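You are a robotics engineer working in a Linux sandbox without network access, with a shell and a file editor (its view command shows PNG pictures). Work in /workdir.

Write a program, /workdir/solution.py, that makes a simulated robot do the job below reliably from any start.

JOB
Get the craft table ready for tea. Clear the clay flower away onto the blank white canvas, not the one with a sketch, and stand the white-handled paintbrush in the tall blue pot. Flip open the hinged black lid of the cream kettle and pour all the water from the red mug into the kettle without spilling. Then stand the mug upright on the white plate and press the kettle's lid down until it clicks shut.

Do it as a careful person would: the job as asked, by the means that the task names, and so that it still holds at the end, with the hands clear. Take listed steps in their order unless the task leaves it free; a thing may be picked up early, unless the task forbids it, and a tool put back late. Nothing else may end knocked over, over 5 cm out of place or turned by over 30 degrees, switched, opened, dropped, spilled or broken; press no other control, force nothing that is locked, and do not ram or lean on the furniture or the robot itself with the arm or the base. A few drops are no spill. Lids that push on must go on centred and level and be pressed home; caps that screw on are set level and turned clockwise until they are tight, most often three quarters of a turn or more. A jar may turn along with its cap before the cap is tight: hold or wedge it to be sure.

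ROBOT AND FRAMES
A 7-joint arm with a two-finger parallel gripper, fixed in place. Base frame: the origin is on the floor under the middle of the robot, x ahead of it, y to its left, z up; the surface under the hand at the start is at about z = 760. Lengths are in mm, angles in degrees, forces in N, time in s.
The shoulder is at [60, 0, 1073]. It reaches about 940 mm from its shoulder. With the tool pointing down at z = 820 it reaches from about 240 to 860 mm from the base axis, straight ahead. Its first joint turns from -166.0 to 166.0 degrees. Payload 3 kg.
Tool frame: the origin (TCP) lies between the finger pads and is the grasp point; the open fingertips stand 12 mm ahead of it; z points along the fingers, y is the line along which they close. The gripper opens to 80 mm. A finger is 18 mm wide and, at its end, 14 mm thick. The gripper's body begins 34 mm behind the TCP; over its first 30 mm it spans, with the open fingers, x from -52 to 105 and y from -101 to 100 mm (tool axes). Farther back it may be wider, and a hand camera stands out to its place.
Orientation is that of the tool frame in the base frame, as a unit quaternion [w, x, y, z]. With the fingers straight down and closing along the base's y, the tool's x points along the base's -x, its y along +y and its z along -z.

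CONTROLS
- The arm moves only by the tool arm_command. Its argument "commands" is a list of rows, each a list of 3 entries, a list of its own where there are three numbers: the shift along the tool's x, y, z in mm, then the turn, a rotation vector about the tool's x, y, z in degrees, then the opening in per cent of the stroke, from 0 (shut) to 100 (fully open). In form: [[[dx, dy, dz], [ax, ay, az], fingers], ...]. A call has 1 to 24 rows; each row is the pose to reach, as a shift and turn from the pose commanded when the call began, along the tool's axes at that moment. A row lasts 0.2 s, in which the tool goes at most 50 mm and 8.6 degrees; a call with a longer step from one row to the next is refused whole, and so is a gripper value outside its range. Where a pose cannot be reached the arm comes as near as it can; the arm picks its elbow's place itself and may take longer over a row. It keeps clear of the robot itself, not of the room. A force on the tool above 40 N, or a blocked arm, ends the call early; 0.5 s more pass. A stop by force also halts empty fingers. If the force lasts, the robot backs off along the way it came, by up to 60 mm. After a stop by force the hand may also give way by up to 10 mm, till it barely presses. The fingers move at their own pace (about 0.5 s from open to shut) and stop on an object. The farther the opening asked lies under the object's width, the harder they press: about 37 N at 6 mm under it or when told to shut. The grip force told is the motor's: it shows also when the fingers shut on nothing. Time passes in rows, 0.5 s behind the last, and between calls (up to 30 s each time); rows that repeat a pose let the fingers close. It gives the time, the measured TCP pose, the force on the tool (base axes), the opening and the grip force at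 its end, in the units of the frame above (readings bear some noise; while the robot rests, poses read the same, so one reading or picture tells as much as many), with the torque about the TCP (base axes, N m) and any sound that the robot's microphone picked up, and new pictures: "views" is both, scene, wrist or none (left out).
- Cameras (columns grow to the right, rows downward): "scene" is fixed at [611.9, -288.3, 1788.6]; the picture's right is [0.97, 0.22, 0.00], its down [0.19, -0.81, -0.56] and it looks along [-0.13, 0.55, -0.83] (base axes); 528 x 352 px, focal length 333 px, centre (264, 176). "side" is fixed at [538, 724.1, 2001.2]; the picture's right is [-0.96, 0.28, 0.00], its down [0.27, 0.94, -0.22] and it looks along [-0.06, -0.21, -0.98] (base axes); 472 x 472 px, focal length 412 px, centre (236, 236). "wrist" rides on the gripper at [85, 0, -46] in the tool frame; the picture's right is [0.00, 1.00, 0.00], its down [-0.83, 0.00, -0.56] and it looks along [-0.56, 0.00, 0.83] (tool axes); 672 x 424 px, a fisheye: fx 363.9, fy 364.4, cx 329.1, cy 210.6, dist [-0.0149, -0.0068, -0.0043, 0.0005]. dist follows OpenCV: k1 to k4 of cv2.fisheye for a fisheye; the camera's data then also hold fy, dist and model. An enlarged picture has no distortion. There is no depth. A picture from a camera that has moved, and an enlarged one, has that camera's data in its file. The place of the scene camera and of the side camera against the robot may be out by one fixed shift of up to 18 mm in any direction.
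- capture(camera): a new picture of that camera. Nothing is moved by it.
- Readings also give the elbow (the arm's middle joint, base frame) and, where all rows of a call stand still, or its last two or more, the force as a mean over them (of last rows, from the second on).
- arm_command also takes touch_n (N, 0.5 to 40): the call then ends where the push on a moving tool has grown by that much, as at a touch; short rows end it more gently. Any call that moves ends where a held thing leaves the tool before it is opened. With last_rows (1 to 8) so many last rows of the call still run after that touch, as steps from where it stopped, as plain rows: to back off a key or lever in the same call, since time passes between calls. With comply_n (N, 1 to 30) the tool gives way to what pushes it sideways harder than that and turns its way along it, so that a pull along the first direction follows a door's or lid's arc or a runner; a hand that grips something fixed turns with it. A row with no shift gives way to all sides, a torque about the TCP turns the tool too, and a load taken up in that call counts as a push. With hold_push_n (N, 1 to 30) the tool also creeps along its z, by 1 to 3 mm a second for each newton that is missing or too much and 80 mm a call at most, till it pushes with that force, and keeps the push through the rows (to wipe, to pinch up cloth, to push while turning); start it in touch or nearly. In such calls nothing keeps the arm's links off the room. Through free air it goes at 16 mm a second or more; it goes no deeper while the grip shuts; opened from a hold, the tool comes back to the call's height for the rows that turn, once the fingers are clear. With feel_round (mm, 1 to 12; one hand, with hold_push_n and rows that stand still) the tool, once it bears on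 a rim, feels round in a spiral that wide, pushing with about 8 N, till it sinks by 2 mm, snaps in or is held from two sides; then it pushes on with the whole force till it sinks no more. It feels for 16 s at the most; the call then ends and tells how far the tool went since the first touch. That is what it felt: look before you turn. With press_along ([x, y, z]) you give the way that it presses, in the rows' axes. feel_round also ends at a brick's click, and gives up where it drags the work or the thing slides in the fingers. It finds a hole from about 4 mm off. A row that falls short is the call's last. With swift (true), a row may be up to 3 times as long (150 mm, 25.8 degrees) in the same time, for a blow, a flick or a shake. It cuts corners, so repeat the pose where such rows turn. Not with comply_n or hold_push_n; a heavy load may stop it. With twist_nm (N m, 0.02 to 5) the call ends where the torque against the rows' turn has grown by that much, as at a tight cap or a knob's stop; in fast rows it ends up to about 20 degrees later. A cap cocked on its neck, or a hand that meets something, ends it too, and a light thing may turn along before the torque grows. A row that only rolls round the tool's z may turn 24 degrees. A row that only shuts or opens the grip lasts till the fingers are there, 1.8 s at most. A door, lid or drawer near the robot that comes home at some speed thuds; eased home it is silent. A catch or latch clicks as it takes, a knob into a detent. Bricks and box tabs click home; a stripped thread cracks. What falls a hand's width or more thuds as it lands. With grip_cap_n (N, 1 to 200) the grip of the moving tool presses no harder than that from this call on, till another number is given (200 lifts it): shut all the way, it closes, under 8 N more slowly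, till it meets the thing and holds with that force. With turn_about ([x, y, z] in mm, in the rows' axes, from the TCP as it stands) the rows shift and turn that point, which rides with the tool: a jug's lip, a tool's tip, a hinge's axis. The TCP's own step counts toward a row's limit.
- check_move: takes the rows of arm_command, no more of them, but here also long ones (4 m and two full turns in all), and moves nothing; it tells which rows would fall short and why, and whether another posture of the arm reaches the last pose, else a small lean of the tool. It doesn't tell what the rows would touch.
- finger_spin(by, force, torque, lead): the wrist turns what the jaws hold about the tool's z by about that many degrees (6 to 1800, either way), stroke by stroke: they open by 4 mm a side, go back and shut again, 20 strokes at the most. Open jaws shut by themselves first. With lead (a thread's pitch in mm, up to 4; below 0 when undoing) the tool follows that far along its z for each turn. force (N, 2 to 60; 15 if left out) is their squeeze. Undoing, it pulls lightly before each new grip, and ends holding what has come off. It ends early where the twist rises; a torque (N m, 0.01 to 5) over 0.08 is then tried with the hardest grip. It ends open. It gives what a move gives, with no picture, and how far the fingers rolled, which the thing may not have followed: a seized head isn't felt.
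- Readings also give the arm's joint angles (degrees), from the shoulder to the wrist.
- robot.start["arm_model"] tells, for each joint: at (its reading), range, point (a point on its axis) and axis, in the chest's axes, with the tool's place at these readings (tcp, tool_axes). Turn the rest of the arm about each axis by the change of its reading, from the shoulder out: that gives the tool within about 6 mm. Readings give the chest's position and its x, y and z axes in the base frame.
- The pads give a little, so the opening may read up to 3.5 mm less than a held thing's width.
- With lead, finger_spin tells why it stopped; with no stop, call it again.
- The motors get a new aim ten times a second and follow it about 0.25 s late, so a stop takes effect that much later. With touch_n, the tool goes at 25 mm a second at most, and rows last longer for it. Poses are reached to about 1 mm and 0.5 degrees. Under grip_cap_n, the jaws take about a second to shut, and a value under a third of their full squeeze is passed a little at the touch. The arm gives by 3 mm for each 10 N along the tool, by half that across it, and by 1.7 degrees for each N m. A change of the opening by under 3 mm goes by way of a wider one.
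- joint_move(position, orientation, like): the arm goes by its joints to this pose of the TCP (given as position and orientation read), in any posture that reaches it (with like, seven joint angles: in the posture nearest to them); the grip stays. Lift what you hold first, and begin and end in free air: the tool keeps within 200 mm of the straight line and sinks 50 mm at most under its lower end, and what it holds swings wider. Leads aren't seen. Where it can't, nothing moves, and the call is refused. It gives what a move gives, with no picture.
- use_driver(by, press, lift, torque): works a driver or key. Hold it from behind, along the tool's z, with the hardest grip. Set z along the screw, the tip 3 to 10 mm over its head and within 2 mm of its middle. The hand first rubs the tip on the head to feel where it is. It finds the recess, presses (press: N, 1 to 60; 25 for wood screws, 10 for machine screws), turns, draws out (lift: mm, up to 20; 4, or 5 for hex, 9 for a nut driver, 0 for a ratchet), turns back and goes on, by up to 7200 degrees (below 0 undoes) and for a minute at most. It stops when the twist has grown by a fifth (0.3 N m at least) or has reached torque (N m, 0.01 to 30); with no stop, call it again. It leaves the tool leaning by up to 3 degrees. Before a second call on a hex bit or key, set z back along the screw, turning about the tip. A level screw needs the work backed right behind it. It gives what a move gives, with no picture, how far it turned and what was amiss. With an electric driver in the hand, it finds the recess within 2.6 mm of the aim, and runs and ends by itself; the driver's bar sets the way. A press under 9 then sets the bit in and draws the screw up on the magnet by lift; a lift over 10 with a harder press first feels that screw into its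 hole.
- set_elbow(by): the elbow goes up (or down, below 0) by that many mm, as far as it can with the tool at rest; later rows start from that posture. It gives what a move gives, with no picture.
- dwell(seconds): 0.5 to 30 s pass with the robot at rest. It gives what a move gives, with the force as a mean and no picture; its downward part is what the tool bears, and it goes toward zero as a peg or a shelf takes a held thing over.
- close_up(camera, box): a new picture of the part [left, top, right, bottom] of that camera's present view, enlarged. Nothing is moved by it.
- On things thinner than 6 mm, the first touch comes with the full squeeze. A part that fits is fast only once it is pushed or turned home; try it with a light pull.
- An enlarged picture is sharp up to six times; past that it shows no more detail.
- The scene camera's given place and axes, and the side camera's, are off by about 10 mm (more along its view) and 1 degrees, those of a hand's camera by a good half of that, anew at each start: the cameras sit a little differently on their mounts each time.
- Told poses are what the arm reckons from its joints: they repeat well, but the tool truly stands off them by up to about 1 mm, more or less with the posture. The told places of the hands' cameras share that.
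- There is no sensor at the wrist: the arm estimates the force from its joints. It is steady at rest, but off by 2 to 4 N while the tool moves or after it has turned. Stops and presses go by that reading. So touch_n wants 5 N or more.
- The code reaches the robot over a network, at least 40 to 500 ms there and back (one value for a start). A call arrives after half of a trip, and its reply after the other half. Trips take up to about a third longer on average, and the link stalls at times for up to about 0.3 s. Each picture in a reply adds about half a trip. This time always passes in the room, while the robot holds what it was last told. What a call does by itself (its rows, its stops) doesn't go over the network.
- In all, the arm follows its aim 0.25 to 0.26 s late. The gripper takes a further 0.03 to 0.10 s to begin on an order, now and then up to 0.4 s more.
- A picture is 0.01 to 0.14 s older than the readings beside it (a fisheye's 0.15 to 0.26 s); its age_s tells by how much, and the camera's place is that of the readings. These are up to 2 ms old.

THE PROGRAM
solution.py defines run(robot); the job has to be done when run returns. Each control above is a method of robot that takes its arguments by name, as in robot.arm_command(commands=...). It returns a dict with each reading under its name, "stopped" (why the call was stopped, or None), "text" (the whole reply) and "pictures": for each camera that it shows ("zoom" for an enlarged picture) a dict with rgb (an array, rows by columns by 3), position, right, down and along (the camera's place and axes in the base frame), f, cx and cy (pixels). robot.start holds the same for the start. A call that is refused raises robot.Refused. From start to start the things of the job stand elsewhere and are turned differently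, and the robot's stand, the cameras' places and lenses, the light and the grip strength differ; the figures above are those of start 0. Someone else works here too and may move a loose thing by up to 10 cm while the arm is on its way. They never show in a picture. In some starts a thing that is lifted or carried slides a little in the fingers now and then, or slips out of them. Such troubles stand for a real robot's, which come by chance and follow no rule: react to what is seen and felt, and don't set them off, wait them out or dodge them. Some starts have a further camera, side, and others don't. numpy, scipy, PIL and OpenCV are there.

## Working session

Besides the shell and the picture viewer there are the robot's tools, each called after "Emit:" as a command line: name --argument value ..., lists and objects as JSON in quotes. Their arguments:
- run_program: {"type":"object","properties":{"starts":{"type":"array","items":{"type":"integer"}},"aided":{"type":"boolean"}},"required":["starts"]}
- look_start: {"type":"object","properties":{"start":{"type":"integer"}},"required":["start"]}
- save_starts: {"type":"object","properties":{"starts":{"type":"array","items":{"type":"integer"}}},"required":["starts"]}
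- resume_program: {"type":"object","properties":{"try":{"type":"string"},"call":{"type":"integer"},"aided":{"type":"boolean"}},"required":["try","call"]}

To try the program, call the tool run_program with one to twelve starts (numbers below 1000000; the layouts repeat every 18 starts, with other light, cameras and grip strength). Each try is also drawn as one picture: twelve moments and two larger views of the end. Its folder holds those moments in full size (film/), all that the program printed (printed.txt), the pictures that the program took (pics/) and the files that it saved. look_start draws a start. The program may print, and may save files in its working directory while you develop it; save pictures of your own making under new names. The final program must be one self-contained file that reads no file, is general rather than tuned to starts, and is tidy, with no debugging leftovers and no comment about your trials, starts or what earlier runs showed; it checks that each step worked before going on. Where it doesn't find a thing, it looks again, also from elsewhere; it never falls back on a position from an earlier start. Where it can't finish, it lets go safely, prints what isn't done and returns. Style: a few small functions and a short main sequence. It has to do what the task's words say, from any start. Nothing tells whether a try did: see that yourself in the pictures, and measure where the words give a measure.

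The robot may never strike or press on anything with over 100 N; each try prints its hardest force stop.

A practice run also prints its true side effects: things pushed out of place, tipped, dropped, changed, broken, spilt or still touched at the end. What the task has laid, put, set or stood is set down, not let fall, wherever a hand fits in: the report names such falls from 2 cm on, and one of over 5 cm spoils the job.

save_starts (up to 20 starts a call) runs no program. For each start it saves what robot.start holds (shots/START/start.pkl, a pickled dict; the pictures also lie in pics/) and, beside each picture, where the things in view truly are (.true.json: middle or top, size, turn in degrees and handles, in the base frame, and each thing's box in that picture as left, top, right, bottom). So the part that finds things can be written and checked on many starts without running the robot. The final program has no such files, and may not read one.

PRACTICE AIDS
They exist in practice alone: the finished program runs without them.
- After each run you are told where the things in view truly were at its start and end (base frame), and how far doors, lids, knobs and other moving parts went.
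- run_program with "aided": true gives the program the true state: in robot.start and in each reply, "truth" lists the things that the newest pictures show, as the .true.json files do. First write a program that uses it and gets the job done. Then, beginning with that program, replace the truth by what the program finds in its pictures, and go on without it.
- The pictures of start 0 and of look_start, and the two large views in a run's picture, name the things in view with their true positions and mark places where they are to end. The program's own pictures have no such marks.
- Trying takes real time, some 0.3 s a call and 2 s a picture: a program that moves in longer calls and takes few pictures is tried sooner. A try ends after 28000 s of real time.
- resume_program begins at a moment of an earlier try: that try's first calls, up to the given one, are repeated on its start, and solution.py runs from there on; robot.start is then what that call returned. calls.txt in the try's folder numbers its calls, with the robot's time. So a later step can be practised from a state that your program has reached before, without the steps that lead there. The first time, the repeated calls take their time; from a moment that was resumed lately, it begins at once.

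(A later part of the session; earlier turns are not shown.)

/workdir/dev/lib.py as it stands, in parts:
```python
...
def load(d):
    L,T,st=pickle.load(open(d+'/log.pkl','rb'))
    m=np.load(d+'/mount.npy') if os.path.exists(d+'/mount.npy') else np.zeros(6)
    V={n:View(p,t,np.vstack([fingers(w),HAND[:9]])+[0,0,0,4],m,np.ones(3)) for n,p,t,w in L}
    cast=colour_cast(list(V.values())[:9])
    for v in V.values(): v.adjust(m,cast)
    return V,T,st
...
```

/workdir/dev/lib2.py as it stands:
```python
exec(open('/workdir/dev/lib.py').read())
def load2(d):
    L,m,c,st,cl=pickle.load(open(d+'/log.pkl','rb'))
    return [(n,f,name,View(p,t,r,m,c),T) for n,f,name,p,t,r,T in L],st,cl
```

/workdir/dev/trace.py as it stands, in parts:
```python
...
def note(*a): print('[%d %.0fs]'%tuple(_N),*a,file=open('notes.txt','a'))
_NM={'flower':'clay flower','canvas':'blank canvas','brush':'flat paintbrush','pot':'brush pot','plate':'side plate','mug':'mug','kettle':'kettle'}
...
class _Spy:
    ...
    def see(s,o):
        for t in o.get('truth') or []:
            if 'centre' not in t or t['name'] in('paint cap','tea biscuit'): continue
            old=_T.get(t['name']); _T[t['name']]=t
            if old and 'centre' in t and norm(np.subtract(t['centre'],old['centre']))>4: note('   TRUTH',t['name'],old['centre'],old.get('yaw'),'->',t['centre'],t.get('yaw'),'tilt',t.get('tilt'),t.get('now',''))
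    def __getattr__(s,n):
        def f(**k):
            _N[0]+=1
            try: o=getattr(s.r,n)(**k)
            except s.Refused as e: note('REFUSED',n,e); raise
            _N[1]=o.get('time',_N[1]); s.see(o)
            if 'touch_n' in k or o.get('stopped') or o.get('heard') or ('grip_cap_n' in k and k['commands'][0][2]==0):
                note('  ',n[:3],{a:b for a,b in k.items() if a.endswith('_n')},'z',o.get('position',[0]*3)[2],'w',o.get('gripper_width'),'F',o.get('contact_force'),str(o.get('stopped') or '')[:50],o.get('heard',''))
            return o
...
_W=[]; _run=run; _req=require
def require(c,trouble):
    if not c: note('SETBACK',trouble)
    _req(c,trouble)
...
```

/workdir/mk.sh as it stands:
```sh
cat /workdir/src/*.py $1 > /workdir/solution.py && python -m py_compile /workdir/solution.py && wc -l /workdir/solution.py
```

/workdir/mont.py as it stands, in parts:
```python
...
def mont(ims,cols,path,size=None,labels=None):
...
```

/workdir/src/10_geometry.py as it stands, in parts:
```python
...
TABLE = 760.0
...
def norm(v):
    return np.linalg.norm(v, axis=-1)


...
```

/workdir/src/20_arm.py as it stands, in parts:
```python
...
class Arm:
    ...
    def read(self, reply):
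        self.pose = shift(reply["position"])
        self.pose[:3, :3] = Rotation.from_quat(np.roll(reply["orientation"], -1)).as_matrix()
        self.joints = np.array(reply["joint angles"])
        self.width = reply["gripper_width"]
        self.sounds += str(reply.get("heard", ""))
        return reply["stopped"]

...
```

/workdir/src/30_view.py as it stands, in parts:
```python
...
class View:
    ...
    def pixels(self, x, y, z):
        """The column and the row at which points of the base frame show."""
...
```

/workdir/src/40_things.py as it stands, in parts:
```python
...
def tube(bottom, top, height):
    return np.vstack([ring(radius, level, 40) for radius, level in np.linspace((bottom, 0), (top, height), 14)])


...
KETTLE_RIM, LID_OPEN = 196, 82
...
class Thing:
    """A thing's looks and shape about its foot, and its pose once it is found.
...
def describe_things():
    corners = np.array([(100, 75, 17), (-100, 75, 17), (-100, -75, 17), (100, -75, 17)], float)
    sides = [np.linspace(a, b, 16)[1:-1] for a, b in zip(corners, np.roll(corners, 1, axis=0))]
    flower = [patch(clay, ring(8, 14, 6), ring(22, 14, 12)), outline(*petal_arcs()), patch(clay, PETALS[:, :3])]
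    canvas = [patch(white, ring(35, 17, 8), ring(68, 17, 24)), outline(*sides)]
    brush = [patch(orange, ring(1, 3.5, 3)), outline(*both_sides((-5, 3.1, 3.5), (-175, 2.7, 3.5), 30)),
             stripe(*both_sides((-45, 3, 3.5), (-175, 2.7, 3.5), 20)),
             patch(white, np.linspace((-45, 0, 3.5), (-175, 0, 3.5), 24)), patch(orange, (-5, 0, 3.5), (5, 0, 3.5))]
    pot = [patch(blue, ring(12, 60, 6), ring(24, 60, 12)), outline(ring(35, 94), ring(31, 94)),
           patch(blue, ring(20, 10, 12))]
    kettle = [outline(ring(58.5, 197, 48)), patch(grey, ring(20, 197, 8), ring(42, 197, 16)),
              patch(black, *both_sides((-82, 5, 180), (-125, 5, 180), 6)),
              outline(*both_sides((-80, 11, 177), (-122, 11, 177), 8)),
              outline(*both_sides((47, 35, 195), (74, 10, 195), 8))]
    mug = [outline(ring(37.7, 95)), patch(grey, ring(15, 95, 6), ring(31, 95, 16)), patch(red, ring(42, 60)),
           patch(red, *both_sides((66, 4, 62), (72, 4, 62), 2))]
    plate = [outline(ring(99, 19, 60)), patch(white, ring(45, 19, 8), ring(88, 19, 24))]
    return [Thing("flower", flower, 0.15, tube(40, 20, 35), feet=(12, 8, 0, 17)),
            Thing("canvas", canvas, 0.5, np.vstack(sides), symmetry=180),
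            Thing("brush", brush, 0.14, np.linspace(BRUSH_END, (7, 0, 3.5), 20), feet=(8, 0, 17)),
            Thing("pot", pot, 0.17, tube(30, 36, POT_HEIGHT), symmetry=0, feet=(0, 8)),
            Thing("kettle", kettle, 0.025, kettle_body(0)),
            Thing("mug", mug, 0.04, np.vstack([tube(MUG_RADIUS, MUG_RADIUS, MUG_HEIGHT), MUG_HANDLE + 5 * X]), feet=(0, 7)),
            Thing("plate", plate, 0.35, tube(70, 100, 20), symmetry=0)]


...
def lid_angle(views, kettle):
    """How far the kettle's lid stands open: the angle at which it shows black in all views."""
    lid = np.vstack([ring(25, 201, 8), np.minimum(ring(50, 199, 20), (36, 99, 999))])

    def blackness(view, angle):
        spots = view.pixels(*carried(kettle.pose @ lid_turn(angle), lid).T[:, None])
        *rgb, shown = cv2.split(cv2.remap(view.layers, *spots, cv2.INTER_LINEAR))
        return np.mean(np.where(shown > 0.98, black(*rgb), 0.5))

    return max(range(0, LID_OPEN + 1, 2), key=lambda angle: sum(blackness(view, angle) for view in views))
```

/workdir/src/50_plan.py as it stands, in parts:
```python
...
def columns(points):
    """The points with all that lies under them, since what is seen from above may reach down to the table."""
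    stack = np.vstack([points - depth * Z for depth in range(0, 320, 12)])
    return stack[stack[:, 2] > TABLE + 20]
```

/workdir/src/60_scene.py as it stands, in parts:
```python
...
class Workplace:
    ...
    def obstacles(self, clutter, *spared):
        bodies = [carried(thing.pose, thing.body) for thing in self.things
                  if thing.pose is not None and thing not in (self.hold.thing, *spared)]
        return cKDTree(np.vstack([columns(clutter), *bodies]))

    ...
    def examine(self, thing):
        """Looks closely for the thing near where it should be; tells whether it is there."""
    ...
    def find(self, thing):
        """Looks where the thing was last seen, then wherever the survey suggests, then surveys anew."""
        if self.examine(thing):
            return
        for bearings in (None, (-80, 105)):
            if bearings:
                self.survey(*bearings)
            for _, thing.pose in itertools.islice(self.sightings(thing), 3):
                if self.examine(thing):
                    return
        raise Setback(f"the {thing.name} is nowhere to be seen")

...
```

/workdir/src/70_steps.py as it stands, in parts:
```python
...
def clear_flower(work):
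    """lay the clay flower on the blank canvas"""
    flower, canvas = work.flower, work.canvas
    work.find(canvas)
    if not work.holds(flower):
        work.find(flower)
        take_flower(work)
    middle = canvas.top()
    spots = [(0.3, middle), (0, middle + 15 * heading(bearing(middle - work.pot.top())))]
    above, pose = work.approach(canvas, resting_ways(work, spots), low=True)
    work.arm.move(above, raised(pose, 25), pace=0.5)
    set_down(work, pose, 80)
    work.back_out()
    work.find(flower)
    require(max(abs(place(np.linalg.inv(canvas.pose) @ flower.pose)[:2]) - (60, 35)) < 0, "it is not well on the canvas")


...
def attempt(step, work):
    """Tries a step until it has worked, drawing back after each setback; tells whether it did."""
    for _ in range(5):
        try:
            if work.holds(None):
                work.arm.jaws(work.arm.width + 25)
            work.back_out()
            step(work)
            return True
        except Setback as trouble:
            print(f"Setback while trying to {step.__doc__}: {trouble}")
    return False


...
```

```bash
cd /workdir; tail -n +16 runs/009_start0/notes.txt | cut -c1-170 | head -120
```

```text
[89 124s] match canvas 1 0.856 err(-0.8,-1.0,0|-0.8)
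[90 128s]    TRUTH clay flower [651.0, -36.0, 1008.0] -180.0 -> [676.0, -26.0, 819.0] -180.0 tilt 0 
[91 132s]    TRUTH clay flower [676.0, -26.0, 819.0] -180.0 -> [676.0, -25.0, 794.0] -180.0 tilt 0 
[91 132s]    arm {'touch_n': 6} z 791.6 w 73.3 F [2.0, -0.1, 0.1] stopped in row 15: the force on the tool changed b 
[94 137s] plan flower look_round n 273 0.2s pref 0.1 effort 0.0 miss 0.0 gap 99 twist 0 lean -20 [ 701.  -23. 1073.]
[108 151s] match flower 4 0.143 err(-4.8,2.7,0|-110.8)
[108 151s] match flower 4 0.039 err(-70.4,133.5,-17|-22.5)
[108 151s] match flower 4 0.026 err(52.4,109.9,-9|-84.7)
[108 151s] plan flower look_round n 273 0.2s pref 0.2 effort 0.0 miss 0.0 gap 40 twist 0 lean -10 [ 721.  271. 1085.]
[122 168s] match flower 4 0.054 err(15.8,408.9,-9|-63.1)
[122 168s] match flower 4 0.039 err(175.4,505.7,0|-169.5)
[122 168s] match flower 4 0.034 err(271.8,282.5,-9|-93.0)
[122 168s] plan flower look_round n 273 0.3s pref 5.9 effort 0.0 miss 0.0 gap 99 twist 0 lean 20 [ 674.  399. 1131.]
[136 183s] match flower 4 0.080 err(251.4,566.1,-5|-42.4)
[136 183s] match flower 4 0.064 err(179.4,520.5,-9|-70.4)
[136 183s] match flower 4 0.022 err(85.0,416.9,-9|-12.5)
[136 183s] plan flower look_round n 273 0.2s pref 3.1 effort 0.1 miss 0.1 gap 99 twist 0 lean 10 [ 768. -371. 1114.]
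[151 202s] match flower 4 0.097 err(280.6,-429.3,0|154.6)
[151 202s] match flower 4 0.046 err(259.0,-505.7,-5|149.8)
[151 202s] match flower 4 0.043 err(215.8,-340.9,-5|18.0)
[194 249s] REFUSED joint_move it found no way there; nothing moved
[197 255s] plan flower look_round n 273 0.1s pref 0.1 effort 0.0 miss 0.0 gap 99 twist 0 lean -20 [ 695.  -25. 1073.]
[213 279s] match flower 4 0.150 err(-2.6,4.5,-9|-114.9)
[213 279s] ===== clear_flower True
[214 281s] plan pot look_round n 273 0.2s pref 0.0 effort 0.0 miss 0.0 gap 99 twist 0 lean 20 [ 729.    7. 1131.]
[228 295s] match pot 4 0.633 err(-0.4,-2.0,0|0.0)
[228 295s] plan brush look_round n 273 0.2s pref 0.1 effort 0.0 miss 0.0 gap 99 twist 0 lean -20 [ 633.  226. 1073.]
[242 311s] match brush 4 0.522 err(1.2,-1.7,0|0.0)
[243 314s] plan brush approach n 36 0.0s pref 0.0 effort 0.0 miss 0.0 gap 27 twist -62 lean -30 [635. 197. 783.]
[248 321s] match brush 1 0.534 err(1.2,-1.7,0|0.0)
[251 328s]    arm {'touch_n': 6} z 782.8 w 31.7 F [-1.5, 1.6, 0.8] stopped in row 13: the force on the tool changed b 
[253 330s]    arm {'grip_cap_n': 200} z 784.0 w 6.0 F [0.4, 1.4, 1.0]  
[254 332s]    TRUTH flat paintbrush [615.0, 217.0, 772.0] -45.0 -> [622.0, 209.0, 819.0] -46.0 tilt 0 
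[255 334s]    TRUTH flat paintbrush [622.0, 209.0, 819.0] -46.0 -> [641.0, 191.0, 940.0] -45.0 tilt 0 
[255 334s] plan pot approach n 171 0.4s pref 0.1 effort 0.1 miss 0.0 gap 34 twist -11 lean 60 [851.  24. 928.]
[256 337s]    TRUTH flat paintbrush [641.0, 191.0, 940.0] -45.0 -> [580.0, 176.0, 1168.0] -45.0 tilt 0 
[257 339s]    TRUTH flat paintbrush [580.0, 176.0, 1168.0] -45.0 -> [611.0, -25.0, 1152.0] -9.0 tilt 50 
[258 342s]    TRUTH flat paintbrush [611.0, -25.0, 1152.0] -9.0 -> [886.0, -37.0, 958.0] -10.0 tilt 50 
[260 343s] match pot 1 0.460 err(1.2,-1.2,0|0.0)
[261 346s]    TRUTH flat paintbrush [886.0, -37.0, 958.0] -10.0 -> [941.0, 10.0, 972.0] -178.0 tilt 90 
[262 352s]    TRUTH flat paintbrush [941.0, 10.0, 972.0] -178.0 -> [940.0, 11.0, 857.0] -1.0 tilt 90 
[262 352s]    arm {'touch_n': 6} z 884.0 w 6.0 F [-1.3, 2.6, -1.1] stopped in row 24: the force on the tool changed b 
[263 353s]    TRUTH flat paintbrush [940.0, 11.0, 857.0] -1.0 -> [945.0, 14.0, 857.0] 34.0 tilt 87 
[264 356s]    TRUTH flat paintbrush [945.0, 14.0, 857.0] 34.0 -> [958.0, 24.0, 844.0] 37.0 tilt 72 
[264 356s] plan pot look_round n 273 0.2s pref 0.0 effort 0.0 miss 0.0 gap 99 twist 0 lean 20 [ 729.    7. 1131.]
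[278 375s] match pot 4 0.513 err(0.0,-2.0,0|0.0)
[278 375s] ===== stand_brush True
[279 378s] plan kettle look_round n 273 0.0s pref 0.1 effort 0.0 miss 0.0 gap 99 twist 19 lean -20 [ 429.  373. 1222.]
[293 393s] match kettle 4 0.173 err(2.8,-0.2,0|0.0)
[293 393s] lid 0
[294 395s] plan kettle approach n 36 0.1s pref 0.0 effort 0.0 miss 0.0 gap 33 twist -48 lean 30 [ 313.  350. 1099.]
[299 400s] match kettle 1 0.287 err(2.8,-1.0,0|0.0)
[301 408s]    arm {'touch_n': 7} z 984.5 w 48.4 F [2.3, -0.1, -1.2]  
[302 410s]    arm {'grip_cap_n': 18} z 984.5 w 23.1 F [1.7, 2.4, -1.4]  
[303 413s]    TRUTH kettle lid [414.0, 349.0, 959.0] None -> [400.0, 349.0, 996.0] None tilt None 40.1
[304 416s]    TRUTH kettle lid [400.0, 349.0, 996.0] None -> [364.0, 349.0, 1016.0] None tilt None 81.8
[306 419s] plan kettle look_round n 273 0.0s pref 0.1 effort 0.0 miss 0.0 gap 99 twist 19 lean -20 [ 431.  372. 1222.]
[320 433s] match kettle 4 0.107 err(-3.2,-0.6,0|-0.4)
[320 433s] lid 80
[320 433s] ===== open_lid True
[321 435s] plan mug look_round n 273 0.1s pref 0.1 effort 0.0 miss 0.0 gap 99 twist 0 lean -20 [ 340.  135. 1120.]
[335 448s] match mug 4 0.102 err(1.0,-1.8,0|-1.0)
[336 451s] plan mug approach n 96 0.1s pref 0.4 effort 0.8 miss 0.0 gap 19 twist 94 lean 30 [353. 140. 848.]
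[341 459s] match mug 1 0.379 err(-3.8,1.4,0|-6.6)
[344 467s]    arm {'touch_n': 6} z 844.6 w 34.1 F [0.3, 1.1, -1.5]  
[345 468s]    arm {'grip_cap_n': 200} z 844.1 w 5.7 F [1.2, 1.8, -2.2]  
[346 469s]    TRUTH mug [303.0, 114.0, 808.0] -143.0 -> [309.0, 105.0, 857.0] -143.0 tilt 3 
[347 471s]    TRUTH mug [309.0, 105.0, 857.0] -143.0 -> [322.0, 2.0, 956.0] -143.0 tilt 2 
[347 471s] plan kettle look_round n 13 0.1s pref 8.2 effort 0.0 miss 0.0 gap 99 twist 93 lean 30 [ 332.  173. 1176.]
[348 474s]    TRUTH mug [322.0, 2.0, 956.0] -143.0 -> [333.0, 2.0, 1142.0] -143.0 tilt 3 
[349 477s]    TRUTH mug [333.0, 2.0, 1142.0] -143.0 -> [292.0, 149.0, 1142.0] -139.0 tilt 3 
[350 478s]    TRUTH mug [292.0, 149.0, 1142.0] -139.0 -> [288.0, 145.0, 1137.0] -138.0 tilt 3 
[353 480s]    TRUTH mug [288.0, 145.0, 1137.0] -138.0 -> [251.0, 183.0, 1138.0] -138.0 tilt 3 
[356 483s]    TRUTH mug [251.0, 183.0, 1138.0] -138.0 -> [239.0, 119.0, 1162.0] -138.0 tilt 3 
[359 486s]    TRUTH mug [239.0, 120.0, 1162.0] -138.0 -> [286.0, 94.0, 1148.0] -139.0 tilt 3 
[361 487s] match kettle 4 0.066 err(1.2,0.6,0|1.9)
[361 487s] lid 0
[361 487s] SETBACK the lid is not open
[361 487s] plan kettle look_round n 13 0.1s pref 8.3 effort 0.0 miss 0.0 gap 99 twist 93 lean 30 [ 336.  174. 1176.]
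[362 489s]    TRUTH mug [286.0, 94.0, 1148.0] -139.0 -> [313.0, 104.0, 1148.0] -139.0 tilt 3 
[363 490s]    TRUTH mug [313.0, 104.0, 1148.0] -139.0 -> [293.0, 148.0, 1141.0] -139.0 tilt 3 
[364 491s]    TRUTH mug [293.0, 148.0, 1141.0] -139.0 -> [292.0, 146.0, 1137.0] -138.0 tilt 3 
[367 494s]    TRUTH mug [292.0, 147.0, 1137.0] -138.0 -> [254.0, 185.0, 1137.0] -139.0 tilt 3 
[370 497s]    TRUTH mug [255.0, 184.0, 1137.0] -139.0 -> [242.0, 121.0, 1163.0] -139.0 tilt 3 
[373 499s]    TRUTH mug [242.0, 121.0, 1163.0] -139.0 -> [290.0, 96.0, 1147.0] -139.0 tilt 3 
[375 500s] match kettle 4 0.032 err(2.4,1.8,0|-2.4)
[375 500s] lid 82
[375 500s] plan kettle pour_water n 144 0.5s pref 4.2 effort 0.0 miss 0.0 gap 39 twist 81 lean -88 [ 456.  363. 1120.]
[376 503s]    TRUTH mug [290.0, 96.0, 1147.0] -139.0 -> [312.0, 104.0, 1147.0] -139.0 tilt 3 
[377 506s]    TRUTH mug [312.0, 104.0, 1147.0] -139.0 -> [434.0, 296.0, 1141.0] -138.0 tilt 2 
[378 507s]    TRUTH mug [434.0, 296.0, 1141.0] -138.0 -> [436.0, 295.0, 1137.0] -138.0 tilt 2 
[379 512s]    TRUTH mug [436.0, 295.0, 1137.0] -138.0 -> [445.0, 276.0, 1095.0] -142.0 tilt 54 
[380 515s]    TRUTH mug [445.0, 276.0, 1095.0] -142.0 -> [444.0, 280.0, 1107.0] -145.0 tilt 74 
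[381 519s]    TRUTH mug [444.0, 280.0, 1107.0] -145.0 -> [437.0, 291.0, 1126.0] -149.0 tilt 94 
[382 523s]    TRUTH mug [437.0, 291.0, 1126.0] -149.0 -> [427.0, 309.0, 1139.0] -154.0 tilt 117 
[384 529s]    TRUTH mug [427.0, 309.0, 1139.0] -154.0 -> [436.0, 291.0, 1125.0] -150.0 tilt 94 
[385 532s]    TRUTH mug [436.0, 291.0, 1125.0] -150.0 -> [446.0, 276.0, 1094.0] -141.0 tilt 46 
[386 536s]    TRUTH mug [446.0, 276.0, 1094.0] -141.0 -> [434.0, 296.0, 1137.0] -139.0 tilt 2 
[386 536s] ===== pour_water True
[386 536s] plan plate look_round n 13 0.1s pref 7.2 effort 0.0 miss 0.0 gap 35 twist -24 lean 30 [  42.  666. 1147.]
[387 536s]    TRUTH mug [434.0, 296.0, 1137.0] -139.0 -> [435.0, 296.0, 1142.0] -139.0 tilt 2 
[388 541s]    TRUTH mug [435.0, 296.0, 1142.0] -139.0 -> [243.0, 519.0, 1143.0] -167.0 tilt 3 
[389 546s]    TRUTH mug [243.0, 519.0, 1143.0] -167.0 -> [-8.0, 644.0, 1141.0] 164.0 tilt 3 
[390 548s]    TRUTH mug [-8.0, 644.0, 1141.0] 164.0 -> [-5.0, 689.0, 1109.0] 163.0 tilt 3 
[393 550s]    TRUTH mug [-5.0, 689.0, 1109.0] 163.0 -> [-55.0, 676.0, 1109.0] 164.0 tilt 3 
[396 553s]    TRUTH mug [-55.0, 676.0, 1109.0] 164.0 -> [-9.0, 634.0, 1134.0] 164.0 tilt 3 
[399 556s]    TRUTH mug [-9.0, 634.0, 1134.0] 164.0 -> [38.0, 660.0, 1119.0] 164.0 tilt 2 
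[401 557s] match plate 4 0.633 err(0.8,-1.2,0|0.0)
[401 557s] plan plate approach n 48 0.2s pref 0.1 effort 0.2 miss 0.1 gap 34 twist -26 lean 30 [418. 742. 850.]
[402 559s]    TRUTH mug [38.0, 660.0, 1119.0] 164.0 -> [34.0, 637.0, 1142.0] 164.0 tilt 3 
[403 563s]    TRUTH mug [34.0, 637.0, 1142.0] 164.0 -> [160.0, 632.0, 1142.0] 137.0 tilt 3 
[404 567s]    TRUTH mug [160.0, 632.0, 1142.0] 137.0 -> [241.0, 874.0, 916.0] 136.0 tilt 3 
[406 568s] match plate 1 0.534 err(0.8,0.4,0|0.0)
[407 571s]    TRUTH mug [241.0, 874.0, 916.0] 136.0 -> [386.0, 785.0, 841.0] 136.0 tilt 3 
[408 575s]    TRUTH mug [386.0, 785.0, 841.0] 136.0 -> [386.0, 786.0, 814.0] 137.0 tilt 2 
[408 575s]    arm {'touch_n': 6} z 851.3 w 5.7 F [1.6, 0.8, -3.4] stopped in row 17: the force on the tool changed b 
[411 581s] plan mug look_round n 273 0.2s pref 3.1 effort 0.0 miss 0.0 gap 99 twist 0 lean 10 [ 342.  660. 1114.]
[425 597s] match mug 4 0.198 err(0.8,4.1,-6|-10.8)
[425 597s] ===== stand_mug True
[426 600s] plan kettle look_round n 273 0.0s pref 0.1 effort 0.0 miss 0.0 gap 99 twist 19 lean -20 [ 431.  374. 1222.]
```

```bash
cd /workdir && ls -la --time-style=full-iso solution.py runs/009_start0 | cut -c24-; (head -15 runs/009_start0/notes.txt; tail -n 18 runs/009_start0/notes.txt) | cut -c1-190; head -5 runs/009_start0/calls.txt | cut -c1-200
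```

```text
t 53418 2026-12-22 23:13:29.145138925 +0000 solution.py



nt     4096 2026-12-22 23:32:07.586309170 +0000 .
nt     4096 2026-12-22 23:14:00.462355613 +0000 ..
nt     9790 1970-01-01 00:00:00.000000000 +0000 calls.txt
nt     4096 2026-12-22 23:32:07.554309171 +0000 film
nt  1981777 1970-01-01 00:00:00.000000000 +0000 film.png
nt 88481700 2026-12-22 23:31:17.302311318 +0000 log.pkl
nt    12423 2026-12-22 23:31:17.266311320 +0000 notes.txt
nt    12288 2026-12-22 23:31:03.985750119 +0000 pics
nt       93 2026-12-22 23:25:54.338767627 +0000 printed.txt
nt    53418 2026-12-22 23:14:00.467216289 +0000 solution.py
[44 46s] mount [8.58, 1.9, -12.69, -0.21, -0.41, -0.66]
[44 46s] stock 18s flower err(0.0,-2.0,0|0.0) canvas err(-2.0,-1.0,0|-0.1) brush err(1.2,-0.2,0|0.4) pot at(941,9,760|0) kettle err(0.0,1.0,0|1.8) mug err(-2.2,0.6,0|3.0) plate err(0.0,-2.0,
[45 64s] plan canvas look_round n 273 0.2s pref 0.1 effort 0.0 miss 0.0 gap 99 twist 0 lean -20 [ 714.  -25. 1073.]
[59 79s] match canvas 4 0.854 err(0.0,-1.0,0|-0.3)
[59 79s] pencil 0.0000
[59 79s] plan flower look_round n 273 0.2s pref 0.2 effort 0.0 miss 0.0 gap 99 twist 0 lean -10 [ 721.  271. 1085.]
[73 96s] match flower 4 0.490 err(2.4,-1.5,0|0.0)
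[74 98s] plan flower approach n 198 0.2s pref 4.0 effort 4.8 miss 0.0 gap 11 twist -5 lean 10 [755. 282. 786.]
[79 106s] match flower 1 0.461 err(1.6,-0.7,0|0.0)
[82 113s]    arm {'touch_n': 6} z 785.2 w 80.1 F [-1.9, 1.3, 1.2] stopped in row 14: the force on the tool changed b 
[84 116s]    arm {'grip_cap_n': 25} z 786.6 w 73.3 F [-0.9, 1.5, 0.0]  
[85 117s]    TRUTH clay flower [748.0, 281.0, 789.0] -180.0 -> [745.0, 280.0, 838.0] -180.0 tilt 0 
[86 119s]    TRUTH clay flower [745.0, 280.0, 838.0] -180.0 -> [713.0, 272.0, 927.0] -180.0 tilt 0 
[86 119s] plan canvas approach n 48 0.2s pref 0.0 effort 0.0 miss 0.0 gap 55 twist 17 lean 10 [682. -23. 792.]
[87 124s]    TRUTH clay flower [713.0, 272.0, 927.0] -180.0 -> [651.0, -36.0, 1008.0] -180.0 tilt 0 
[411 581s] plan mug look_round n 273 0.2s pref 3.1 effort 0.0 miss 0.0 gap 99 twist 0 lean 10 [ 342.  660. 1114.]
[425 597s] match mug 4 0.198 err(0.8,4.1,-6|-10.8)
[425 597s] ===== stand_mug True
[426 600s] plan kettle look_round n 273 0.0s pref 0.1 effort 0.0 miss 0.0 gap 99 twist 19 lean -20 [ 431.  374. 1222.]
[440 614s] match kettle 4 0.100 err(0.4,1.8,0|1.0)
[440 614s] lid 82
[441 616s] plan kettle approach n 36 0.1s pref 0.0 effort 0.0 miss 0.0 gap 37 twist -38 lean 1 [ 428.  352. 1058.]
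[446 621s] match kettle 1 0.087 err(-2.8,-0.6,0|-0.4)
[448 629s]    arm {'touch_n': 7} z 1038.0 w 47.6 F [-2.0, -0.4, 0.6]  
[449 631s]    arm {'grip_cap_n': 18} z 1038.0 w 23.1 F [-2.3, -2.3, 0.8]  
[450 636s]    TRUTH kettle lid [365.0, 350.0, 1016.0] None -> [414.0, 351.0, 963.0] None tilt None 4.2
[451 638s]    TRUTH kettle lid [414.0, 351.0, 963.0] None -> [415.0, 350.0, 959.0] None tilt None -0.0
[451 638s]    arm {'grip_cap_n': 200} z 988.4 w 48.1 F [-1.7, 0.3, 1.6]  click
[453 641s]    arm {'grip_cap_n': 200} z 1058.7 w 0.0 F [-2.4, 0.0, 3.0]  
[453 641s] plan kettle approach n 36 0.0s pref 0.0 effort 0.0 miss 0.0 gap 99 twist -39 lean 0 [431. 352. 997.]
[458 646s] match kettle 1 0.319 err(2.6,-0.6,0|0.1)
[460 653s]    arm {'touch_n': 15} z 998.3 w 0.0 F [2.8, 2.6, 3.4] stopped in row 21: the force on the tool changed b 
[462 657s] ===== shut_lid True
1 1.0 s arm_command
2 2.9 s joint_move
3 3.9 s dwell
4 4.0 s capture
5 5.0 s arm_command
```

View /workdir/runs/009_start0/film.png

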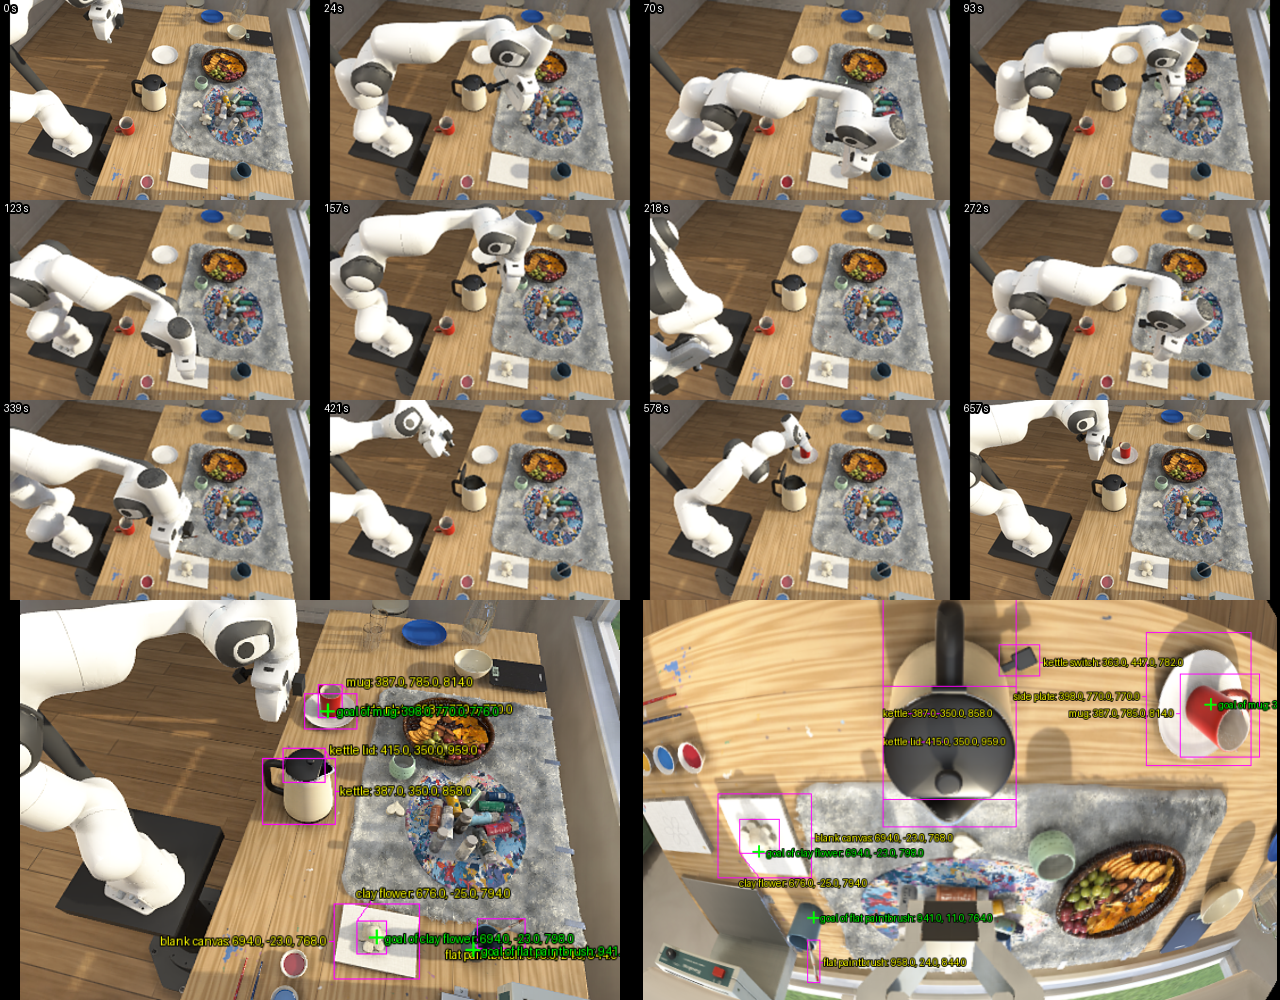

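```bash
cd /workdir && cat >> dev/lib2.py <<'E'
def draw(v,pts,im,c):
    u,w=v.pixels(*pts.T)
    for a,b in zip(u,w): cv2.circle(im,(int(round(a)),int(round(b))),1,c,-1)
def groups(L):
    G=[]; i=0
    while i<len(L):
        k=4 if L[i][1]=='look_round' else 1
        if L[i][1]!='survey' and i+k<=len(L): G.append((L[i+k-1][0],L[i][2],[l[3] for l in L[i:i+k]],L[i+k-1][4]))
        i+=k
    return G
E
cat > dev/show.py <<'E'
# usage: show.py run:call run:call ...   (picture taken at or just before that call)
exec(open('/workdir/dev/lib2.py').read())
ims=[];C={}
for a in sys.argv[1:]:
    r,n=a.split(':'); d=glob.glob('/workdir/runs/'+r.replace('s','_start'))[0]
    if d not in C: C={d:pickle.load(open(d+'/log.pkl','rb'))}
    ims.append([l for l in C[d][0] if l[0]<=int(n)][-1][3]['rgb'])
mont(ims,3 if len(ims)!=4 else 2,'/workdir/v/a.png',(480,303),sys.argv[1:])
E
python dev/show.py 009s0:89 009s0:99 009s0:311 009s0:352 009s0:361 009s0:446 009s0:326 009s0:416 009s0:269
```

```text
(no output)
```

View /workdir/v/a.png

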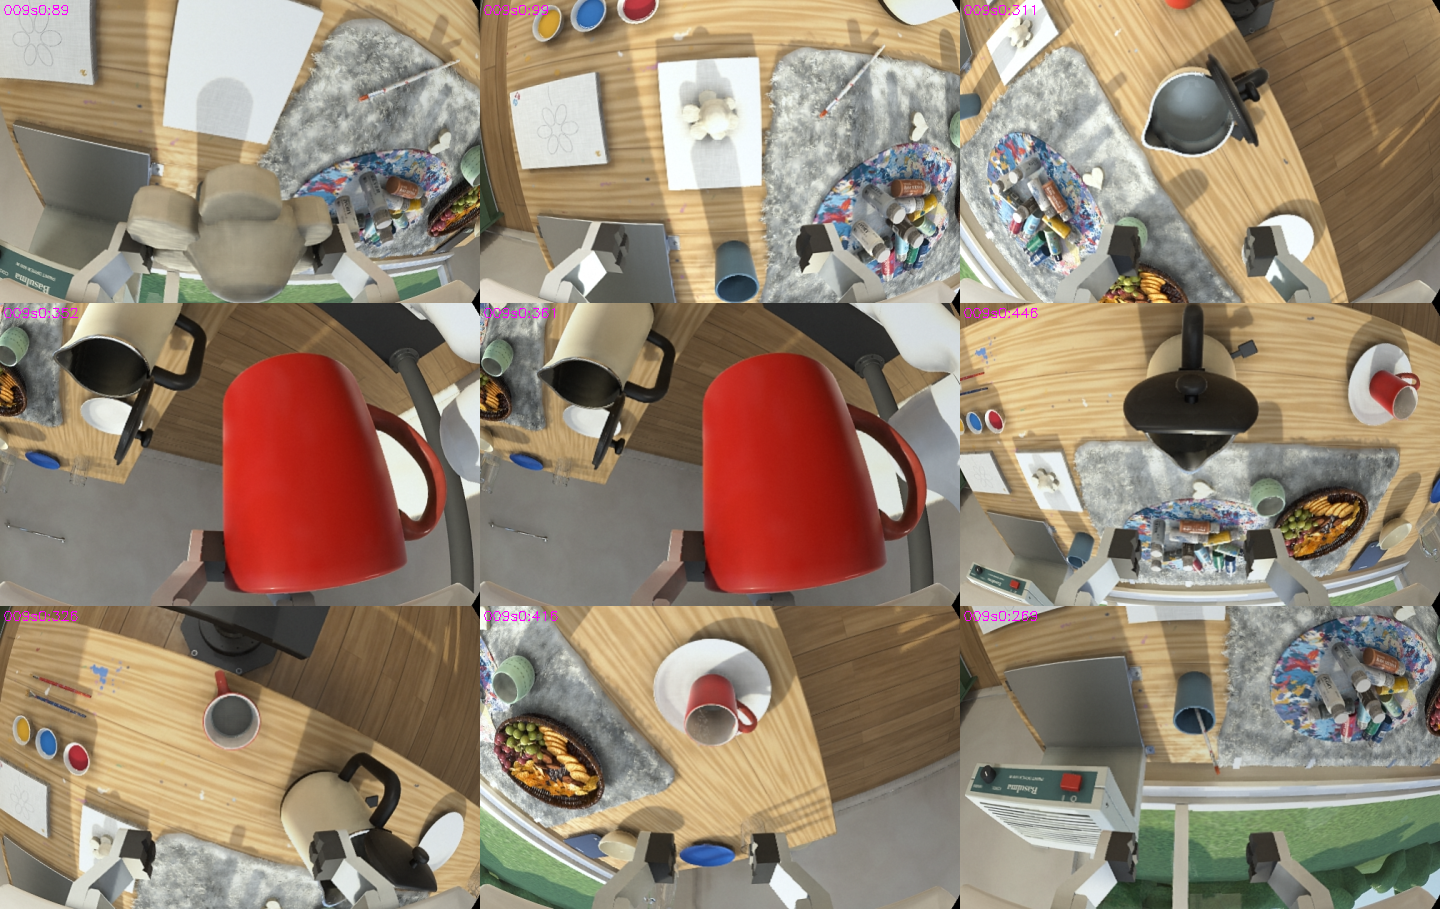

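```bash
cd /workdir && python - <<'E'
p='src/40_things.py'; s=open(p).read()
s=s.replace('Thing("flower", flower, 0.15','Thing("flower", flower, 0.11')
s=s.replace("    return max(range(0, LID_OPEN + 1, 2), key=lambda angle: sum(blackness(view, angle) for view in views))","    return LID_OPEN * (max(np.mean([blackness(view, angle) for view in views]) for angle in (76, 79, 82)) > 0.8)")
open(p,'w').write(s)
p='src/60_scene.py'; s=open(p).read()
s=s.replace("np.vstack([columns(clutter), *bodies])","np.vstack([columns(clutter), trunk, *bodies])").replace("        return cKDTree(np.vstack([columns","        trunk = np.r_[self.arm.chain.points[0, :2], TABLE] + tube(110, 110, 450)\n        return cKDTree(np.vstack([columns")
s=s.replace("(-80, 105)","(-60, 85)")
open(p,'w').write(s)
p='src/70_steps.py'; s=open(p).read()
s=s.replace("    for _ in range(5):\n        try:","    for _ in range(3):\n        try:")
s=s.replace('''    work.find(flower)
    require(max''','''    work.examine(flower)
    require(max''')
open(p,'w').write(s)
p='dev/trace.py'; s=open(p).read()
s=s.replace('''            if old and 'centre' in t and''','''            h=_W and _W[0].hold.thing
            if h and _NM[h.name]==t['name']:
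                if 'position' in o:
                    rel=Rotation.from_quat(np.roll(o['orientation'],-1)).inv().apply(np.subtract(t['centre'],o['position']))
                    if norm(rel-_R[0])>2.5: note('   INHAND',h.name,rel,'tilt',t['tilt'],'z',t['centre'][2],'w',o['gripper_width']); _R[0]=rel
            elif old and''')
s=s.replace("_T={};","_R=[0]; _T={};")
s=s.replace("if 'touch_n' in k or o.get('stopped')","if o.get('stopped')").replace("str(o.get('stopped') or '')[:50]","str(o.get('stopped') or '').replace('the force on the tool changed by as much as was asked','touch').split(';')[0][:70]")
open(p,'w').write(s)
E
sh mk.sh dev/trace.py
```

```text
1172 /workdir/solution.py
```

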